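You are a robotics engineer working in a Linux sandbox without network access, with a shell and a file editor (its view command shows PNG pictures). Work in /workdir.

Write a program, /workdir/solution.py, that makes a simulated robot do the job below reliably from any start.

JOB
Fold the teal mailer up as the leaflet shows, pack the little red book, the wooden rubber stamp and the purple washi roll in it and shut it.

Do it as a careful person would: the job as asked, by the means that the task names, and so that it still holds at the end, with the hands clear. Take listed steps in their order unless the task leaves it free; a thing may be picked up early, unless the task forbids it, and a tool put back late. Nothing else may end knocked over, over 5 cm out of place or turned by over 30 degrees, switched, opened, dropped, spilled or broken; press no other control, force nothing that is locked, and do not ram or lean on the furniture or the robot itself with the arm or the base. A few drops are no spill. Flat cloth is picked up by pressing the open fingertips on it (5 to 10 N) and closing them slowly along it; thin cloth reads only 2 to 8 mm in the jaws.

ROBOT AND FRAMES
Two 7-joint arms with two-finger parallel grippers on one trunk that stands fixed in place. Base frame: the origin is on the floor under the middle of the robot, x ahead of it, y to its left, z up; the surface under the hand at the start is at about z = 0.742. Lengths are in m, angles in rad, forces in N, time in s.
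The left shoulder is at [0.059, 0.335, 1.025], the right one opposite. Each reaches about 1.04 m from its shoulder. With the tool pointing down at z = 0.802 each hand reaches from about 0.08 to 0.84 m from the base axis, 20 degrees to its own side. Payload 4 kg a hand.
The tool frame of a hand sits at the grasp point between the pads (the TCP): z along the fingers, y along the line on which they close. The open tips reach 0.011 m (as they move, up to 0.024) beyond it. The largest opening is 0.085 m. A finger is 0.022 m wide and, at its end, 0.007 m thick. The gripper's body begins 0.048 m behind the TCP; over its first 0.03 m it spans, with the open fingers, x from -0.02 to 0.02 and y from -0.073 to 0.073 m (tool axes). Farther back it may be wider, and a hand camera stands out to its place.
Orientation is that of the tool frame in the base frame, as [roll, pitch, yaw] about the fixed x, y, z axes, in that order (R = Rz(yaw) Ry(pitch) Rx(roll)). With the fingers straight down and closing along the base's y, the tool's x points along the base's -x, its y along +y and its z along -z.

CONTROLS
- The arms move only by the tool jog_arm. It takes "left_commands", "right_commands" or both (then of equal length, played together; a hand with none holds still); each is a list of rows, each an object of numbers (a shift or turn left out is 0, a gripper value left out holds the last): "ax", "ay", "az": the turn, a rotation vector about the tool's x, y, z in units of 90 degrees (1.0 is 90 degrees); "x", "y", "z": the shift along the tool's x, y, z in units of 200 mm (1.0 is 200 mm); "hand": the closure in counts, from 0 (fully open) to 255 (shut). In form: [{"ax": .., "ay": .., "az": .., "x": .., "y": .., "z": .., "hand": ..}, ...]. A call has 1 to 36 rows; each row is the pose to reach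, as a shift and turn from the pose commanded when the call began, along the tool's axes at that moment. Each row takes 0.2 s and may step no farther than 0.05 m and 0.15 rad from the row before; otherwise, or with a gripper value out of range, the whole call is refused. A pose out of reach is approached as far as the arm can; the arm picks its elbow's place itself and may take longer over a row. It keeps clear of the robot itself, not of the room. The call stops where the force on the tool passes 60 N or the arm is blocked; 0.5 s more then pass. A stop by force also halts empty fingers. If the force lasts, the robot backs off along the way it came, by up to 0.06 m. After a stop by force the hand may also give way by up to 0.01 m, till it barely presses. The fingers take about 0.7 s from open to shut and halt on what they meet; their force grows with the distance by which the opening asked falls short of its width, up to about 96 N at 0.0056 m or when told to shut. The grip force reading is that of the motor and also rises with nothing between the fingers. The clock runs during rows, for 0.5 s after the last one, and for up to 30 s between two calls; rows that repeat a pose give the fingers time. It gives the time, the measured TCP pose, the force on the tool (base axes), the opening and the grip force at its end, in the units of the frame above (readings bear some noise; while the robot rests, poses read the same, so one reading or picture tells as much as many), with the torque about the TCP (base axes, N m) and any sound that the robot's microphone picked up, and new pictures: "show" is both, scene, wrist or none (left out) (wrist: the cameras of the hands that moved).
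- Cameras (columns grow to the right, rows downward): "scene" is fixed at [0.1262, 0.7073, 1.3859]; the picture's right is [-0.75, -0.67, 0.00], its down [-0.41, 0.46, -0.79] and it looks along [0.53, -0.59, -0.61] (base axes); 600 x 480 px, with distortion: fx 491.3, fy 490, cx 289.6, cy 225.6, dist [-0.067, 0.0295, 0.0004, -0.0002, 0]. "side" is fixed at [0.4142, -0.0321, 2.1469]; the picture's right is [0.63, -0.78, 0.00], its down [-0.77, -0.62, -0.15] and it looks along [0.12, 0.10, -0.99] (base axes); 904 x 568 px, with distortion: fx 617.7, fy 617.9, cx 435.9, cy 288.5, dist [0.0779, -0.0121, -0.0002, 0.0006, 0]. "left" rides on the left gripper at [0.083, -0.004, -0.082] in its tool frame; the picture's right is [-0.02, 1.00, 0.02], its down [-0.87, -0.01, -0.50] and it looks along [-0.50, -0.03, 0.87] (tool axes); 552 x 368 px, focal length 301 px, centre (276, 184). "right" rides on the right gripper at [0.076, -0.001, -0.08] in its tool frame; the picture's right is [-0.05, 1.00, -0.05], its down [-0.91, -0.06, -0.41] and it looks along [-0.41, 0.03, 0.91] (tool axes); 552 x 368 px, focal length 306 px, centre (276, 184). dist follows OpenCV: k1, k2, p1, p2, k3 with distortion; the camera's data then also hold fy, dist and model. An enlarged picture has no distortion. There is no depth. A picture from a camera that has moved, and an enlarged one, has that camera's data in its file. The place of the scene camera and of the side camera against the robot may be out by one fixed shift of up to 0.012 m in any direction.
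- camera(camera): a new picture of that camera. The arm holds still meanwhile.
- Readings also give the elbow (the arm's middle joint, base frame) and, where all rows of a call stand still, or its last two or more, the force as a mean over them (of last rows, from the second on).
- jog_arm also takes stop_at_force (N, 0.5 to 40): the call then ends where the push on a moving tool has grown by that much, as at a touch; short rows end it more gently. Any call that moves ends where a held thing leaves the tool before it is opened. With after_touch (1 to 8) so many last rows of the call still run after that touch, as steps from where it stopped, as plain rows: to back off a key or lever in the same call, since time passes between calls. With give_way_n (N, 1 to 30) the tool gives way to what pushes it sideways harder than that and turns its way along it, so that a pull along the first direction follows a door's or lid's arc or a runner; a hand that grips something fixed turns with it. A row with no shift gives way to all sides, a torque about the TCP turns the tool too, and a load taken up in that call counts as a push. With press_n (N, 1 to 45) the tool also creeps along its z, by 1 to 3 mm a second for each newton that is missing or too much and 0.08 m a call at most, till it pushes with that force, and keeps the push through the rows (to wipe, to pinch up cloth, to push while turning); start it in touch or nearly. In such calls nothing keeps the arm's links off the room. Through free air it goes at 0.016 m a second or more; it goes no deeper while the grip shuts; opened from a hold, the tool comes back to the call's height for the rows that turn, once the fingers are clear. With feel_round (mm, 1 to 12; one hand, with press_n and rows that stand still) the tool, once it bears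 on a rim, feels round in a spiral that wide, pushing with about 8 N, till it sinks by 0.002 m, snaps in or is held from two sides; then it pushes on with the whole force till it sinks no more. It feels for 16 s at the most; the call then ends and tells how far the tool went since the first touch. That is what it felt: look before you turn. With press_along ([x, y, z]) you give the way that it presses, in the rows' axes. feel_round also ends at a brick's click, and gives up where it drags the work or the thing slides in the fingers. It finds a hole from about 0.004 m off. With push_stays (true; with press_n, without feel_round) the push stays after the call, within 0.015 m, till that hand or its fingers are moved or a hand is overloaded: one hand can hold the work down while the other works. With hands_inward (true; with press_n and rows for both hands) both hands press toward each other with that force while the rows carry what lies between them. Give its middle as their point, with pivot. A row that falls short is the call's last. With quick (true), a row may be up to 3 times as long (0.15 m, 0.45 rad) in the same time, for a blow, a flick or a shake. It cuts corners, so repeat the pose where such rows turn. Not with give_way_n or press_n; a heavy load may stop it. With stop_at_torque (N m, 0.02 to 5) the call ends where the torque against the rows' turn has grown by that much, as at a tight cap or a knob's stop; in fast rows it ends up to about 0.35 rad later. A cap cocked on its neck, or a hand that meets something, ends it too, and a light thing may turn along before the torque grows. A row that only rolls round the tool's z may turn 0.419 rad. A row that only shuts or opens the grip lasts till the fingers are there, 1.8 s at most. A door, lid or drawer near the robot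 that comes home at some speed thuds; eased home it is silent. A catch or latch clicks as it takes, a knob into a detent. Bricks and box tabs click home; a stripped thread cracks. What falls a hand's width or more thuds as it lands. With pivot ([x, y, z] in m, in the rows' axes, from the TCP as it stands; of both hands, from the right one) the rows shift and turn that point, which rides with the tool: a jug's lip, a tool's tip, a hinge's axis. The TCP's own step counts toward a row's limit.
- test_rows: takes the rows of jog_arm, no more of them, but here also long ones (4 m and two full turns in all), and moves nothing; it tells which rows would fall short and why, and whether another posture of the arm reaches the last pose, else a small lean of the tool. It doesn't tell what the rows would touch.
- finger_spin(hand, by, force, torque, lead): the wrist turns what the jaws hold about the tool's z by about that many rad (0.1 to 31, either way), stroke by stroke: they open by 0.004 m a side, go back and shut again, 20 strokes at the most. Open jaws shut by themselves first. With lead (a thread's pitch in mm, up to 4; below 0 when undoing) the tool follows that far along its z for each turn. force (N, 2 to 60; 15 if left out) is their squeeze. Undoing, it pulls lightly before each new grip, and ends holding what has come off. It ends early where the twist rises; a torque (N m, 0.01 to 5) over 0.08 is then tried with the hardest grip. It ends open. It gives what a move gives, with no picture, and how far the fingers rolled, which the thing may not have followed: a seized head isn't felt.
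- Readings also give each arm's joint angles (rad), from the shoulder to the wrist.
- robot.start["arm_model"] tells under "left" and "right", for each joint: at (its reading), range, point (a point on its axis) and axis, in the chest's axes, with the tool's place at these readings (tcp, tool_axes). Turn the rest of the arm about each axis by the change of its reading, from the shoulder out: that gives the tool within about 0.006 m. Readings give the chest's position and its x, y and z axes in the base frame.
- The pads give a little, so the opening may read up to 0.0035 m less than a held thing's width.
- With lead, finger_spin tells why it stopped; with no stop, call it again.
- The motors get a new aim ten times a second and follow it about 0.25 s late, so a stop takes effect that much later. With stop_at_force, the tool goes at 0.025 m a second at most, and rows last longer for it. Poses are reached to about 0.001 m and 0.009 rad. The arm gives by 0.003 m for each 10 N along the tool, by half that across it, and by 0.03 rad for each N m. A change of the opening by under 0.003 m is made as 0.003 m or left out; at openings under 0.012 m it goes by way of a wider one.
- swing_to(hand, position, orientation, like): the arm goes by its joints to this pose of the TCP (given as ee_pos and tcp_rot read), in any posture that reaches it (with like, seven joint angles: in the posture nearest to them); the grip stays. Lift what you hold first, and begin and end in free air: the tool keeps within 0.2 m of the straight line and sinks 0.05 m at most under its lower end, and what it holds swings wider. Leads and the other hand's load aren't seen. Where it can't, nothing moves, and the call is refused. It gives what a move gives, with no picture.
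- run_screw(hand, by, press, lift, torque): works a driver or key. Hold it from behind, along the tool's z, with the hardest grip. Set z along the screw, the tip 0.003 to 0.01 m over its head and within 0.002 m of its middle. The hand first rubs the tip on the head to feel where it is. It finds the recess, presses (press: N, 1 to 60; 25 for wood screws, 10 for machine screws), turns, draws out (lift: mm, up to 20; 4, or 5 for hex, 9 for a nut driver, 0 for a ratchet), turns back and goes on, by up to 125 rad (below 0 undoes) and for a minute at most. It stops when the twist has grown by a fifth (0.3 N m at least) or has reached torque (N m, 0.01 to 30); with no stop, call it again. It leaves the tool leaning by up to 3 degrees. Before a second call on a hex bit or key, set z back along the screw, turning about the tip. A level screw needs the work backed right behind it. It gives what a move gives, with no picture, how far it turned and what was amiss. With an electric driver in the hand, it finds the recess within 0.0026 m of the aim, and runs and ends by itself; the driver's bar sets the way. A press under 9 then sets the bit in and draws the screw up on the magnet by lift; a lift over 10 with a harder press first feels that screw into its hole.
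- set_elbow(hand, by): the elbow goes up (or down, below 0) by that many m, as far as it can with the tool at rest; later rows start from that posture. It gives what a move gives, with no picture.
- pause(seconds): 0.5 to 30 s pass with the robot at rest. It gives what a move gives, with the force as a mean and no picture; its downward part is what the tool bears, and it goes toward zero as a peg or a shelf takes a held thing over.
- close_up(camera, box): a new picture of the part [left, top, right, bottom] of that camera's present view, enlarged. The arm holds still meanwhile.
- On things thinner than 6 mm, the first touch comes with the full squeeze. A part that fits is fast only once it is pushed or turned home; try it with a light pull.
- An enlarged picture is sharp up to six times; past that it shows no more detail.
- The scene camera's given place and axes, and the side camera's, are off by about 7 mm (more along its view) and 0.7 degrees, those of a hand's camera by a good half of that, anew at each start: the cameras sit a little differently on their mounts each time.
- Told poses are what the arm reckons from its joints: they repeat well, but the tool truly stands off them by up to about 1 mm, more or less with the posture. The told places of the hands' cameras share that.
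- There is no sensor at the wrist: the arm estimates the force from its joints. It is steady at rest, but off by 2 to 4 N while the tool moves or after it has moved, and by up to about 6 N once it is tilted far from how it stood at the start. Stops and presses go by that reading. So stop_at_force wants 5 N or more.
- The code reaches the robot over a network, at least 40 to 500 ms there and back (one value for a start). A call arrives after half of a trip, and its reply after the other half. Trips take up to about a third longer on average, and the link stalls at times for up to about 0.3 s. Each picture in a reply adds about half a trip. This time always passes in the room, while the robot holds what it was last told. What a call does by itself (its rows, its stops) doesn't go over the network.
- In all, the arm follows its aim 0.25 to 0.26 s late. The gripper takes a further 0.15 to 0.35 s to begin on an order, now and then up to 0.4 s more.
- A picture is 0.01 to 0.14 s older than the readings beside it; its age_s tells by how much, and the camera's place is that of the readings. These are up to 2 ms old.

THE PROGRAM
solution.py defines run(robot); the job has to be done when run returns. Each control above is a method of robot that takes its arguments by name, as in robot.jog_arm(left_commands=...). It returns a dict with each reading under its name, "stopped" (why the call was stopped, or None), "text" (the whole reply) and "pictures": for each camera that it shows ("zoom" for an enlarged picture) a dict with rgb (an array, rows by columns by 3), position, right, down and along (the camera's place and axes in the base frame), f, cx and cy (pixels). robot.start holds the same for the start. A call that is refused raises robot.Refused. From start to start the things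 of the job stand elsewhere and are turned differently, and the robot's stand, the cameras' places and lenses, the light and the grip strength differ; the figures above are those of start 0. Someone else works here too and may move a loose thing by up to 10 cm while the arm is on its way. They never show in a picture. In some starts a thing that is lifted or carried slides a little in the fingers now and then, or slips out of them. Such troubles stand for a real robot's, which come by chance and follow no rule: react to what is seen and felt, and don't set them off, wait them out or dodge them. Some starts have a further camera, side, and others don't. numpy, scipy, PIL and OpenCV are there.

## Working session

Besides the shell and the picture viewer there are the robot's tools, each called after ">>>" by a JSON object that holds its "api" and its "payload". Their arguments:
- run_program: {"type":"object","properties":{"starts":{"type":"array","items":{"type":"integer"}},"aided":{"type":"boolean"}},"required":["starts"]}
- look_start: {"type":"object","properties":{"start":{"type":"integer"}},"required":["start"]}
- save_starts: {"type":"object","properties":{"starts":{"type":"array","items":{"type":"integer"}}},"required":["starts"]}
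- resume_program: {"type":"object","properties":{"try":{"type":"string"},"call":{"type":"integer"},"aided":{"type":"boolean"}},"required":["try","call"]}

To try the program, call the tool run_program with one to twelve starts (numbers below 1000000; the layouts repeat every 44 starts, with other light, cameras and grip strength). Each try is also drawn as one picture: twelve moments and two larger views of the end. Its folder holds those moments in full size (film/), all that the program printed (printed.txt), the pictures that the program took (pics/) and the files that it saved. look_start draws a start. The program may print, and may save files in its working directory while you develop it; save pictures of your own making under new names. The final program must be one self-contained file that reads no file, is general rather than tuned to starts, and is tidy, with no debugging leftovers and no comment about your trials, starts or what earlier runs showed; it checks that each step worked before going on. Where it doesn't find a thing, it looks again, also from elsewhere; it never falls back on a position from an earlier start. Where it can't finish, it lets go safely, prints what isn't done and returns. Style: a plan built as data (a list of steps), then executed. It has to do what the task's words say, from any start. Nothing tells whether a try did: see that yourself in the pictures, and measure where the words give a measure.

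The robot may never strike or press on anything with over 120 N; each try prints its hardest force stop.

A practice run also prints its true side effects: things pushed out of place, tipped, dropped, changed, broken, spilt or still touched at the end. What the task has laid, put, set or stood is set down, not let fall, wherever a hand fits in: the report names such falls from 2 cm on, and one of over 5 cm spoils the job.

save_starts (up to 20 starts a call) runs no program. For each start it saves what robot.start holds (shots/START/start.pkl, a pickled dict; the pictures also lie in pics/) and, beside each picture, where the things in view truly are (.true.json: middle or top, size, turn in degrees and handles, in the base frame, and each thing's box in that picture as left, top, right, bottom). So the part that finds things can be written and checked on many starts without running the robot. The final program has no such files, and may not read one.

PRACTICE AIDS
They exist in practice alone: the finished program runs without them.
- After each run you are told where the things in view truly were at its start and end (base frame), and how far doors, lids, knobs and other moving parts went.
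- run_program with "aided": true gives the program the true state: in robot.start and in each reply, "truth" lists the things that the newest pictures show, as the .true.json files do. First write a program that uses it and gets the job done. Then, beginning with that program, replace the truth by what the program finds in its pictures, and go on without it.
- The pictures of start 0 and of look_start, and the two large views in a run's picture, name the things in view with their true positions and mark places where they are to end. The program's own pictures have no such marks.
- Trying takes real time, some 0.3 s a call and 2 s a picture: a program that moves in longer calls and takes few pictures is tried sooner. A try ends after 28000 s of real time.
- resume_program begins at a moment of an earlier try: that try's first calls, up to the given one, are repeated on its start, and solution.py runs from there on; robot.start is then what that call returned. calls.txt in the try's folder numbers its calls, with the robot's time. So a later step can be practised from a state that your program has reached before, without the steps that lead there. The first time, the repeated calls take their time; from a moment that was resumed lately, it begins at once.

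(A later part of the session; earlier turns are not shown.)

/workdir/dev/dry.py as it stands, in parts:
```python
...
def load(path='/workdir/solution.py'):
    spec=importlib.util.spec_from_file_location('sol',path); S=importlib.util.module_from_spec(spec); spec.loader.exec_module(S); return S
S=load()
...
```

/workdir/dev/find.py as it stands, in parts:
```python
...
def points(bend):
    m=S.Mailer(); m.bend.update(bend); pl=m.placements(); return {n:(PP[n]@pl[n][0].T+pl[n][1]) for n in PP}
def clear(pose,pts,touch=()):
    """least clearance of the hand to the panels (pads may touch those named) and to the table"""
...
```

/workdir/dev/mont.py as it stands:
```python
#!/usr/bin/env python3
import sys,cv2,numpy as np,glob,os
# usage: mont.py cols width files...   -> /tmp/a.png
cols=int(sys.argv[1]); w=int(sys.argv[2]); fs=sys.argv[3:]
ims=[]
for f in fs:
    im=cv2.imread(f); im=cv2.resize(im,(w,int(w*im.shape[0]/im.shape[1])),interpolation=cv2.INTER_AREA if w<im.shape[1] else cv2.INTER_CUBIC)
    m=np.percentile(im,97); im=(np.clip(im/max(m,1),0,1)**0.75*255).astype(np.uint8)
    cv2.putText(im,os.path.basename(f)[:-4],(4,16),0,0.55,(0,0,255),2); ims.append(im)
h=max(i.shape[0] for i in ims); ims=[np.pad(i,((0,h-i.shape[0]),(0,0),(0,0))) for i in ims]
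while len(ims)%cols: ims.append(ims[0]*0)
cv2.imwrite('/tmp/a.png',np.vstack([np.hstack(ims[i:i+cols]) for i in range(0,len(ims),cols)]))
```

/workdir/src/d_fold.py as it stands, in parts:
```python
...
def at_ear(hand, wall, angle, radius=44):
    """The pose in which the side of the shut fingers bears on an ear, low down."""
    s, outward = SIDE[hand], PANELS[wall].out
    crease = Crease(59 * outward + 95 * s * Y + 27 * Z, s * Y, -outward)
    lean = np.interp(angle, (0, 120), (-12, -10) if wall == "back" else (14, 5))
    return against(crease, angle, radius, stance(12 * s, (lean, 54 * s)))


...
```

View /tmp/a.png

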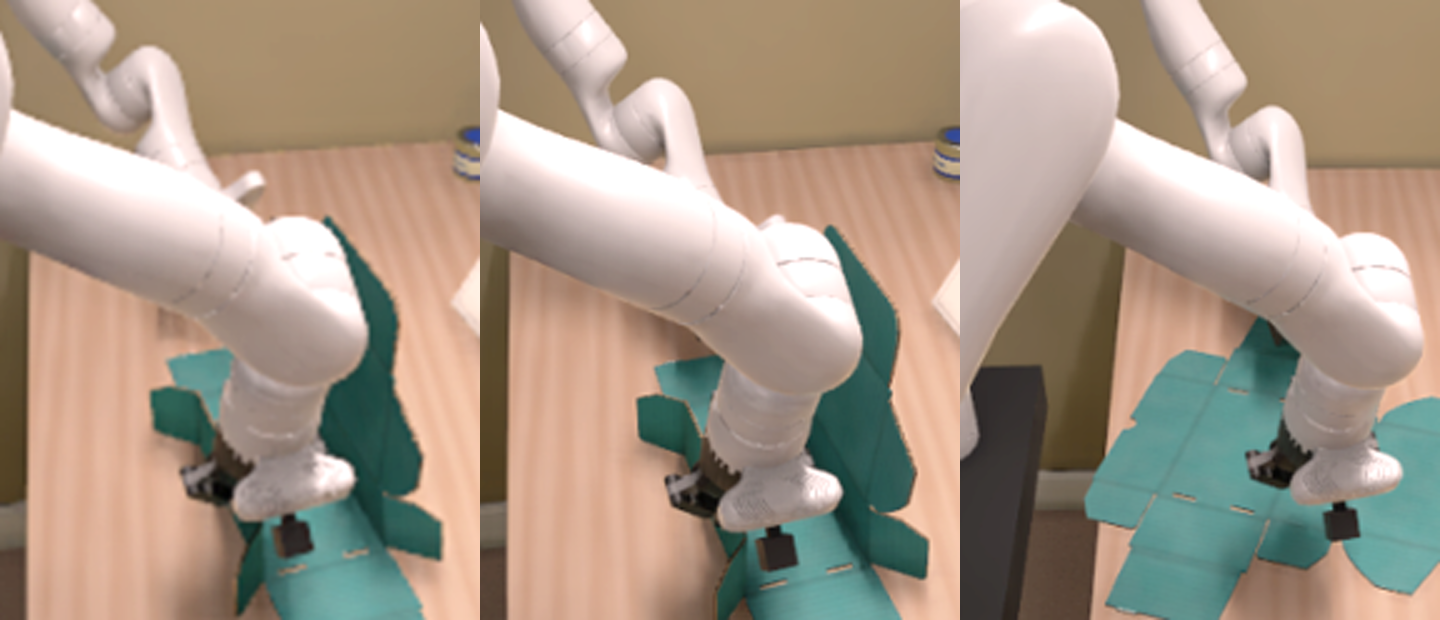

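```bash
cd /workdir && dev/b2 && cat > /tmp/f2.py <<'E'
import sys; sys.path.insert(0,'/workdir/dev')
from find import *
X,Y,Z=np.eye(3)
way=[(15,100),(0,85),(-38,80),(-62,56),(-48,44),(-20,44),(10,44),(40,44),(70,43),(100,41),(130,40),(160,40),(176,40)]
for back,lid in ((97,-10),(90,-10),(82,-10),(76,-10)):
    p=points({'front':89,'back':back,'lid':lid}); p={n:p[n] for n in ('lid','left wing')}
    print(back,lid,' '.join(f"{a}:{c[0]}{c[1].split('/')[0][:3]}" for a,r in way for c in [clear(S.at_ear('left','back',a,r),p)]))
E
python3 /tmp/f2.py; dev/l 17 26 | sed -n '/== 4/,/== 10/p' | grep -E "==|LOOK" | cut -c1-140;  dev/l 10 26 | sed -n '/== 4/,$p' | grep -E "==|LOOK" | cut -c1-150
```

```text
97 -10 15:23knu 0:22lin -38:22lin -62:22lin -48:22lin -20:14lin 10:17lin 40:18lin 70:20lin 100:20lin 130:14lin 160:3bod 176:-6bod
90 -10 15:23knu 0:22lin -38:22lin -62:22lin -48:10lin -20:6lin 10:19lin 40:23knu 70:23knu 100:23knu 130:23knu 160:12knu 176:2lin
82 -10 15:23knu 0:22lin -38:22lin -62:6lin -48:-5lin -20:9lin 10:23knu 40:23knu 70:23knu 100:23knu 130:22cam 160:12cam 176:12lin
76 -10 15:23knu 0:22lin -38:20lin -62:-4lin -48:-7lin -20:10lin 10:23knu 40:23knu 70:23knu 100:23knu 130:23cam 160:9cam 176:6cam
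== 4 raise the back wall
64   LOOK moved(-0.2 -0.1 0.2) front=97 back=44 lfe=-45? rfe=-45
78   LOOK moved(0.0 0.0 0.0) front=102 back=162 lid=-40 lfe=-45? lbe=-78 rfe=-45 rbe=-78
84   LOOK moved(0.0 0.0 0.0) front=97 back=96 lid=-16 lfe=-45? lbe=-78? rfe=-45 rbe=-44
== 5 take hold of the front wall
90   LOOK moved(2.0 0.7 -0.4) front=89 back=95 lid=-17 lfe=-45 lbe=-78? rfe=-45 rbe=-44
== 6 draw the mailer out
94   LOOK moved(-2.8 1.9 0.1) front=89 back=99 lid=-18 lfe=-45 lbe=-78? rfe=-45 rbe=-44
== 7 fold the left ears in
98   LOOK moved(1.8 -0.3 0.1) front=89 back=94 lid=-18 lfe=-45? lbe=-44 rfe=-45 rbe=-44
103   LOOK moved(3.3 -4.1 -0.5) front=88 back=82 lid=-19 lfe=-45 lbe=160 rfe=-45 rbe=-44?
107   LOOK moved(-1.9 2.1 0.5) front=88 back=82 lid=-19? lfe=-45 lbe=93 rfe=-45 rbe=-44?
112   LOOK moved(-1.7 -0.3 0.5) front=89 back=82 lid=-19? lfe=172 lbe=93 rfe=-45 rbe=-42
116   LOOK moved(1.7 -0.5 -0.6) front=88 back=82 lid=-19? lfe=101 lbe=93 rfe=-45 rbe=-42
== 8 change hands
123   LOOK moved(1.2 -1.0 0.1) front=88 back=82 lid=-19 lfe=101 lbe=93 rfe=-45 rbe=-42
== 9 fold the right ears in
127   LOOK moved(-0.9 -0.3 -0.0) front=89 back=82 lid=-19? lfe=101 lbe=93 rfe=-45? rbe=-42
132   LOOK moved(0.8 1.1 0.3) front=89 back=72 lid=-19 lfe=101 lbe=93 rfe=-45 rbe=161
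136   LOOK moved(-0.7 -0.5 -0.3) front=89 back=72 lid=-19? lfe=101 lbe=93 rfe=-45 rbe=94
141   LOOK moved(-0.8 -0.1 -0.0) front=89 back=74 lid=-19? lfe=101 lbe=93 rfe=171 rbe=94
145   LOOK moved(0.6 0.1 0.1) front=89 back=74 lid=-19? lfe=101 lbe=93 rfe=100 rbe=94
== 10 set the back wall upright
== 4 raise the back wall
67   LOOK moved(-1.6 -2.3 0.2) front=96 back=44 lfe=-44? rfe=-44
84   LOOK moved(-2.9 0.7 1.2) front=82 back=163 lid=-26 lfe=-44? lbe=-79 rfe=-44 rbe=-79
89   LOOK moved(0.9 -1.2 -1.4) front=82 back=99 lid=-9 lfe=-44? lbe=-79? rfe=-44 rbe=-45
== 5 take hold of the front wall
95   LOOK moved(1.0 -0.2 0.1) front=89 back=96 lid=-9 lfe=-44 lbe=-79? rfe=-44 rbe=-45
== 6 draw the mailer out
99   LOOK moved(-0.1 -0.0 -0.3) front=89 back=95 lid=-10 lfe=-44 lbe=-79? rfe=-44 rbe=-45
== 7 fold the left ears in
103   LOOK moved(0.3 -0.0 0.1) front=89 back=94 lid=-10 lfe=-44? lbe=-45 rfe=-44 rbe=-45?
108   LOOK moved(1.4 -1.1 -0.4) front=89 back=81 lid=-10 lfe=-44 lbe=166 rfe=-44 rbe=-45?
112   LOOK moved(-1.4 1.0 0.4) front=89 back=81 lid=-10? lfe=-44 lbe=97 rfe=-44 rbe=-45?
117   LOOK moved(-1.2 0.2 0.2) front=89 back=82 lid=-10? lfe=172 lbe=97 rfe=-44 rbe=-37
121   LOOK moved(1.4 -0.2 -0.2) front=89 back=82 lid=-10? lfe=101 lbe=96 rfe=-44 rbe=-37
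== 8 change hands
128   LOOK moved(1.1 -0.4 0.0) front=89 back=83 lid=-10 lfe=101 lbe=96 rfe=-44 rbe=-37
== 9 fold the right ears in
132   LOOK moved(-0.5 -0.7 -0.0) front=89 back=83 lid=-10? lfe=101 lbe=96 rfe=-44? rbe=-37
137   LOOK moved(1.0 0.9 0.2) front=89 back=76 lid=-10 lfe=101 lbe=96 rfe=-44 rbe=162
141   LOOK moved(-0.8 -0.9 -0.2) z1 tilt 0 front=89 back=76 lid=-10? lfe=101 lbe=96 rfe=-44 rbe=94
146   LOOK moved(-1.0 0.4 -0.2) front=89 back=76 lid=-10? lfe=101 lbe=96 rfe=172 rbe=94
150   LOOK moved(0.8 -0.3 0.2) front=89 back=76 lid=-10? lfe=101 lbe=96 rfe=101 rbe=94
== 10 set the back wall upright
154   LOOK moved(-0.1 0.1 -0.1) front=89 back=77 lid=-10 lfe=101 lbe=96 rfe=101 rbe=94
159   LOOK moved(0.0 0.0 0.0) front=89 back=91 lid=-10 lfe=101 lbe=96 rfe=101 rbe=94
== 11 raise the right outer wall
163   LOOK moved(0.1 -0.1 0.1) z1 tilt 0 front=89 back=91 lid=-10? lfe=101 lbe=96 rfe=101 rbe=94
171   LOOK moved(0.2 1.0 0.0) front=89 back=91 lid=-10? lfe=101 lbe=96 rfe=101 rbe=94? ro=2
176   LOOK moved(0.1 -0.0 -0.0) front=89 back=91? lid=-10 lfe=101 lbe=96 rfe=100 rbe=94? ro=77 rt=22 ri=9
180   LOOK moved(-0.2 0.1 -0.1) front=89 back=91 lid=-10 lfe=101 lbe=96 rfe=100 rbe=94? ro=45? rt=11 ri=2
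== 12 roll the right inner wall in
185   LOOK moved(-0.1 -1.0 0.1) front=89 back=91 lid=-10? lfe=101 lbe=96 rfe=100 rbe=94 ro=90 rt=76 ri=11
189   LOOK moved(-0.2 0.0 -0.2) front=89 back=91 lid=-10? lfe=101 lbe=96 rfe=91 rbe=92 ro=89 rt=98 ri=51
193   LOOK moved(0.2 1.0 0.4) front=89 back=91 lid=-10? lfe=101 lbe=96 rfe=90 rbe=90 ro=90 rt=71 ri=109
198   LOOK moved(0.0 -1.0 -0.2) front=89 back=90 lid=-10 lfe=101 lbe=96 rfe=90 rbe=90 ro=90 rt=78 ri=101
== 13 change hands
205   LOOK moved(0.8 0.9 0.0) front=89 back=90 lid=-10? lfe=101 lbe=96 rfe=90 rbe=90 ro=90 rt=79 ri=100
== 14 raise the left outer wall
209   LOOK moved(-0.2 0.0 -0.0) front=89 back=89 lid=-10? lfe=101 lbe=96? rfe=90 rbe=90 ro=90 rt=80 ri=100
217   LOOK moved(0.0 0.0 0.0) front=89 back=88 lid=-10? lfe=101 lbe=96? rfe=90 rbe=90 ro=90 rt=80 ri=100
222   LOOK moved(0.0 -0.1 -0.0) front=89 back=87 lid=-11 lfe=101 lbe=96 rfe=90 rbe=90 ro=90 rt=80 ri=100
226   LOOK moved(0.3 -0.3 -0.2) front=89 back=87 lid=-11 lfe=101 lbe=96? lo=45? rfe=90 rbe=90 ro=90 rt=80 ri=100
== 15 roll the left inner wall in
231   LOOK moved(-0.5 0.4 0.2) front=89 back=87 lid=-11? lfe=101 lbe=96 rfe=90 rbe=90 ro=90 rt=80 ri=100
235   LOOK moved(0.0 0.0 0.0) front=89 back=87 lid=-11? lfe=101 lbe=96 lt=3 rfe=90 rbe=90 ro=90 rt=80 ri=100
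239   LOOK moved(0.0 0.0 0.0) front=89 back=87 lid=-11? lfe=92 lbe=96 lt=3 rfe=90 rbe=90 ro=90 rt=80 ri=100
244   LOOK moved(0.0 0.0 0.0) front=89 back=87 lid=-11? lfe=92 lbe=96 lt=90? li=90? rfe=90 rbe=90 ro=90 rt=80 ri=100
```

```bash
cd /workdir && python3 - <<'E'
import pickle
r=pickle.load(open('runs/026_start16/state_13.pkl','rb'))['reading']; print(list(r)); print(r['text'][-300:])
T=pickle.load(open('runs/026_start16/look_197.pkl','rb'))['T']
for n in ('right inner wall','right wall top'): print(T[n])
E
dev/l 10 26 | sed -n '/== 11/,/== 13/p' | grep -v LOOK | cut -c1-150; ls runs/026_start17/pics | tail -9; dev/mont.py 3 560 $(ls runs/026_start17/pics/*.png | tail -6)
```

```text
['stopped', 'text', 'clock', 'left_ee_pos', 'left_tcp_rot', 'left_wrist_force', 'left_wrist_torque', 'left_gripper_width', 'left_gripper_force', 'left_joint angles', 'left_elbow', 'right_ee_pos', 'right_tcp_rot', 'right_wrist_force', 'right_wrist_torque', 'right_gripper_width', 'right_gripper_force', 'right_joint angles', 'right_elbow', "right joints allow a turn about the tool's z of", 'chest position', 'chest axes']
right_gripper_force: 0.1
right_joint angles: [0.911, 0.838, 0.108, 1.157, 0.009, 1.038, -0.672]
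right_elbow: [0.256, -0.086, 1.3061]
right joints allow a turn about the tool's z of: [2.793, -4.189]
chest position: [-0.0002, 0.0, 1.0249]
chest axes: [[1.0, 0.0, 0.0], [0.0, 1.0, 0.0], [0.0, 0.0, 1.0]]
{'name': 'teal mailer right inner wall', 'centre': [0.516, 0.14, 0.783], 'handles': [[0.516, 0.14, 0.755]], 'moves': 'turns', 'axis': [-0.99, -0.17, 0.0], 'pivot': [0.516, 0.139, 0.819], 'now': 99.1, 'shut_open': [90.0, 0.0]}
{'name': 'teal mailer right wall top', 'centre': [0.516, 0.136, 0.819], 'moves': 'turns', 'axis': [-0.99, -0.17, 0.0], 'pivot': [0.517, 0.132, 0.818], 'now': 80.2, 'shut_open': [90.0, 0.0]}
== 11 raise the right outer wall
160 307s travel_round lF(-1 -2 12) R(-0.5 -235.6 17.4) e(-0.4 -0.4 -0.3) F(-0 -2 0) w44.8
164 310s lift_by_edge lF(-1 -2 12) R(0.2 -229.7 2.8) e(0.3 0.5 0.9) F(-0 -3 3) w44.8
165 312s lift_by_edge lF(-1 -3 13) R(0.1 -226.1 2.7) e(0.2 -0.4 0.8) F(-0 -3 3) w45.2
166 313s lift_by_edge lF(-2 -0 13) R(0.8 -224.2 2.7) e(0.8 -2.3 0.8) F(-2 -5 2) w45.2
167 314s lift_by_edge lF(-1 1 12) R(1.1 -223.4 2.7) e(1.2 -3.4 0.8) F(-1 -7 3) w45.2
168 320s lift_by_edge lF(-0 -0 10) R(-0.6 -235.5 72.3) e(-0.5 0.8 0.5) F(-1 0 1) w44.8
172 329s raise_side lF(-0 -3 12) R(-0.3 -73.9 143.1) e(-0.3 -0.0 -0.1) F(-1 -1 1) w44.8
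173 331s raise_side lF(-0 -3 12) R(-0.3 -73.9 143.0) e(-0.3 -0.0 -0.2) F(-1 -1 1) w44.8
177 334s raise_side lF(-1 -2 12) R(-0.4 -180.9 145.0) e(-0.3 -0.4 -0.3) F(-1 -1 -0) w44.8
== 12 roll the right inner wall in
181 337s roll_side lF(-1 -3 12) R(-20.4 -270.9 121.3) e(-0.5 0.3 -0.0) F(-0 1 0) w75.2
182 344s roll_side lF(-1 -0 14) R(-19.7 -70.4 70.1) e(-0.4 0.2 0.2) F(-0 -0 2) w62.5
186 350s roll_side lF(-1 -3 14) R(-20.3 -82.2 30.0) e(-0.3 -0.3 0.2) F(0 1 3) w36.4
190 356s roll_side lF(-1 -1 11) R(-19.5 -94.4 27.2) e(0.5 0.6 4.7) F(-3 1 8) w9.5
194 360s roll_side lF(-1 -2 14) R(-20.6 -95.3 28.4) e(0.4 0.6 4.7) F(-1 0 1) w34.7
195 361s roll_side lF(-1 -1 15) R(-21.3 -96.7 103.1) e(-0.4 -0.7 -0.6) F(-1 -1 0) w34.4
== 13 change hands
216_left.png
217_right.json
217_right.png
219_zoom.json
219_zoom.png
220_left.json
220_left.png
221_right.json
221_right.png
```

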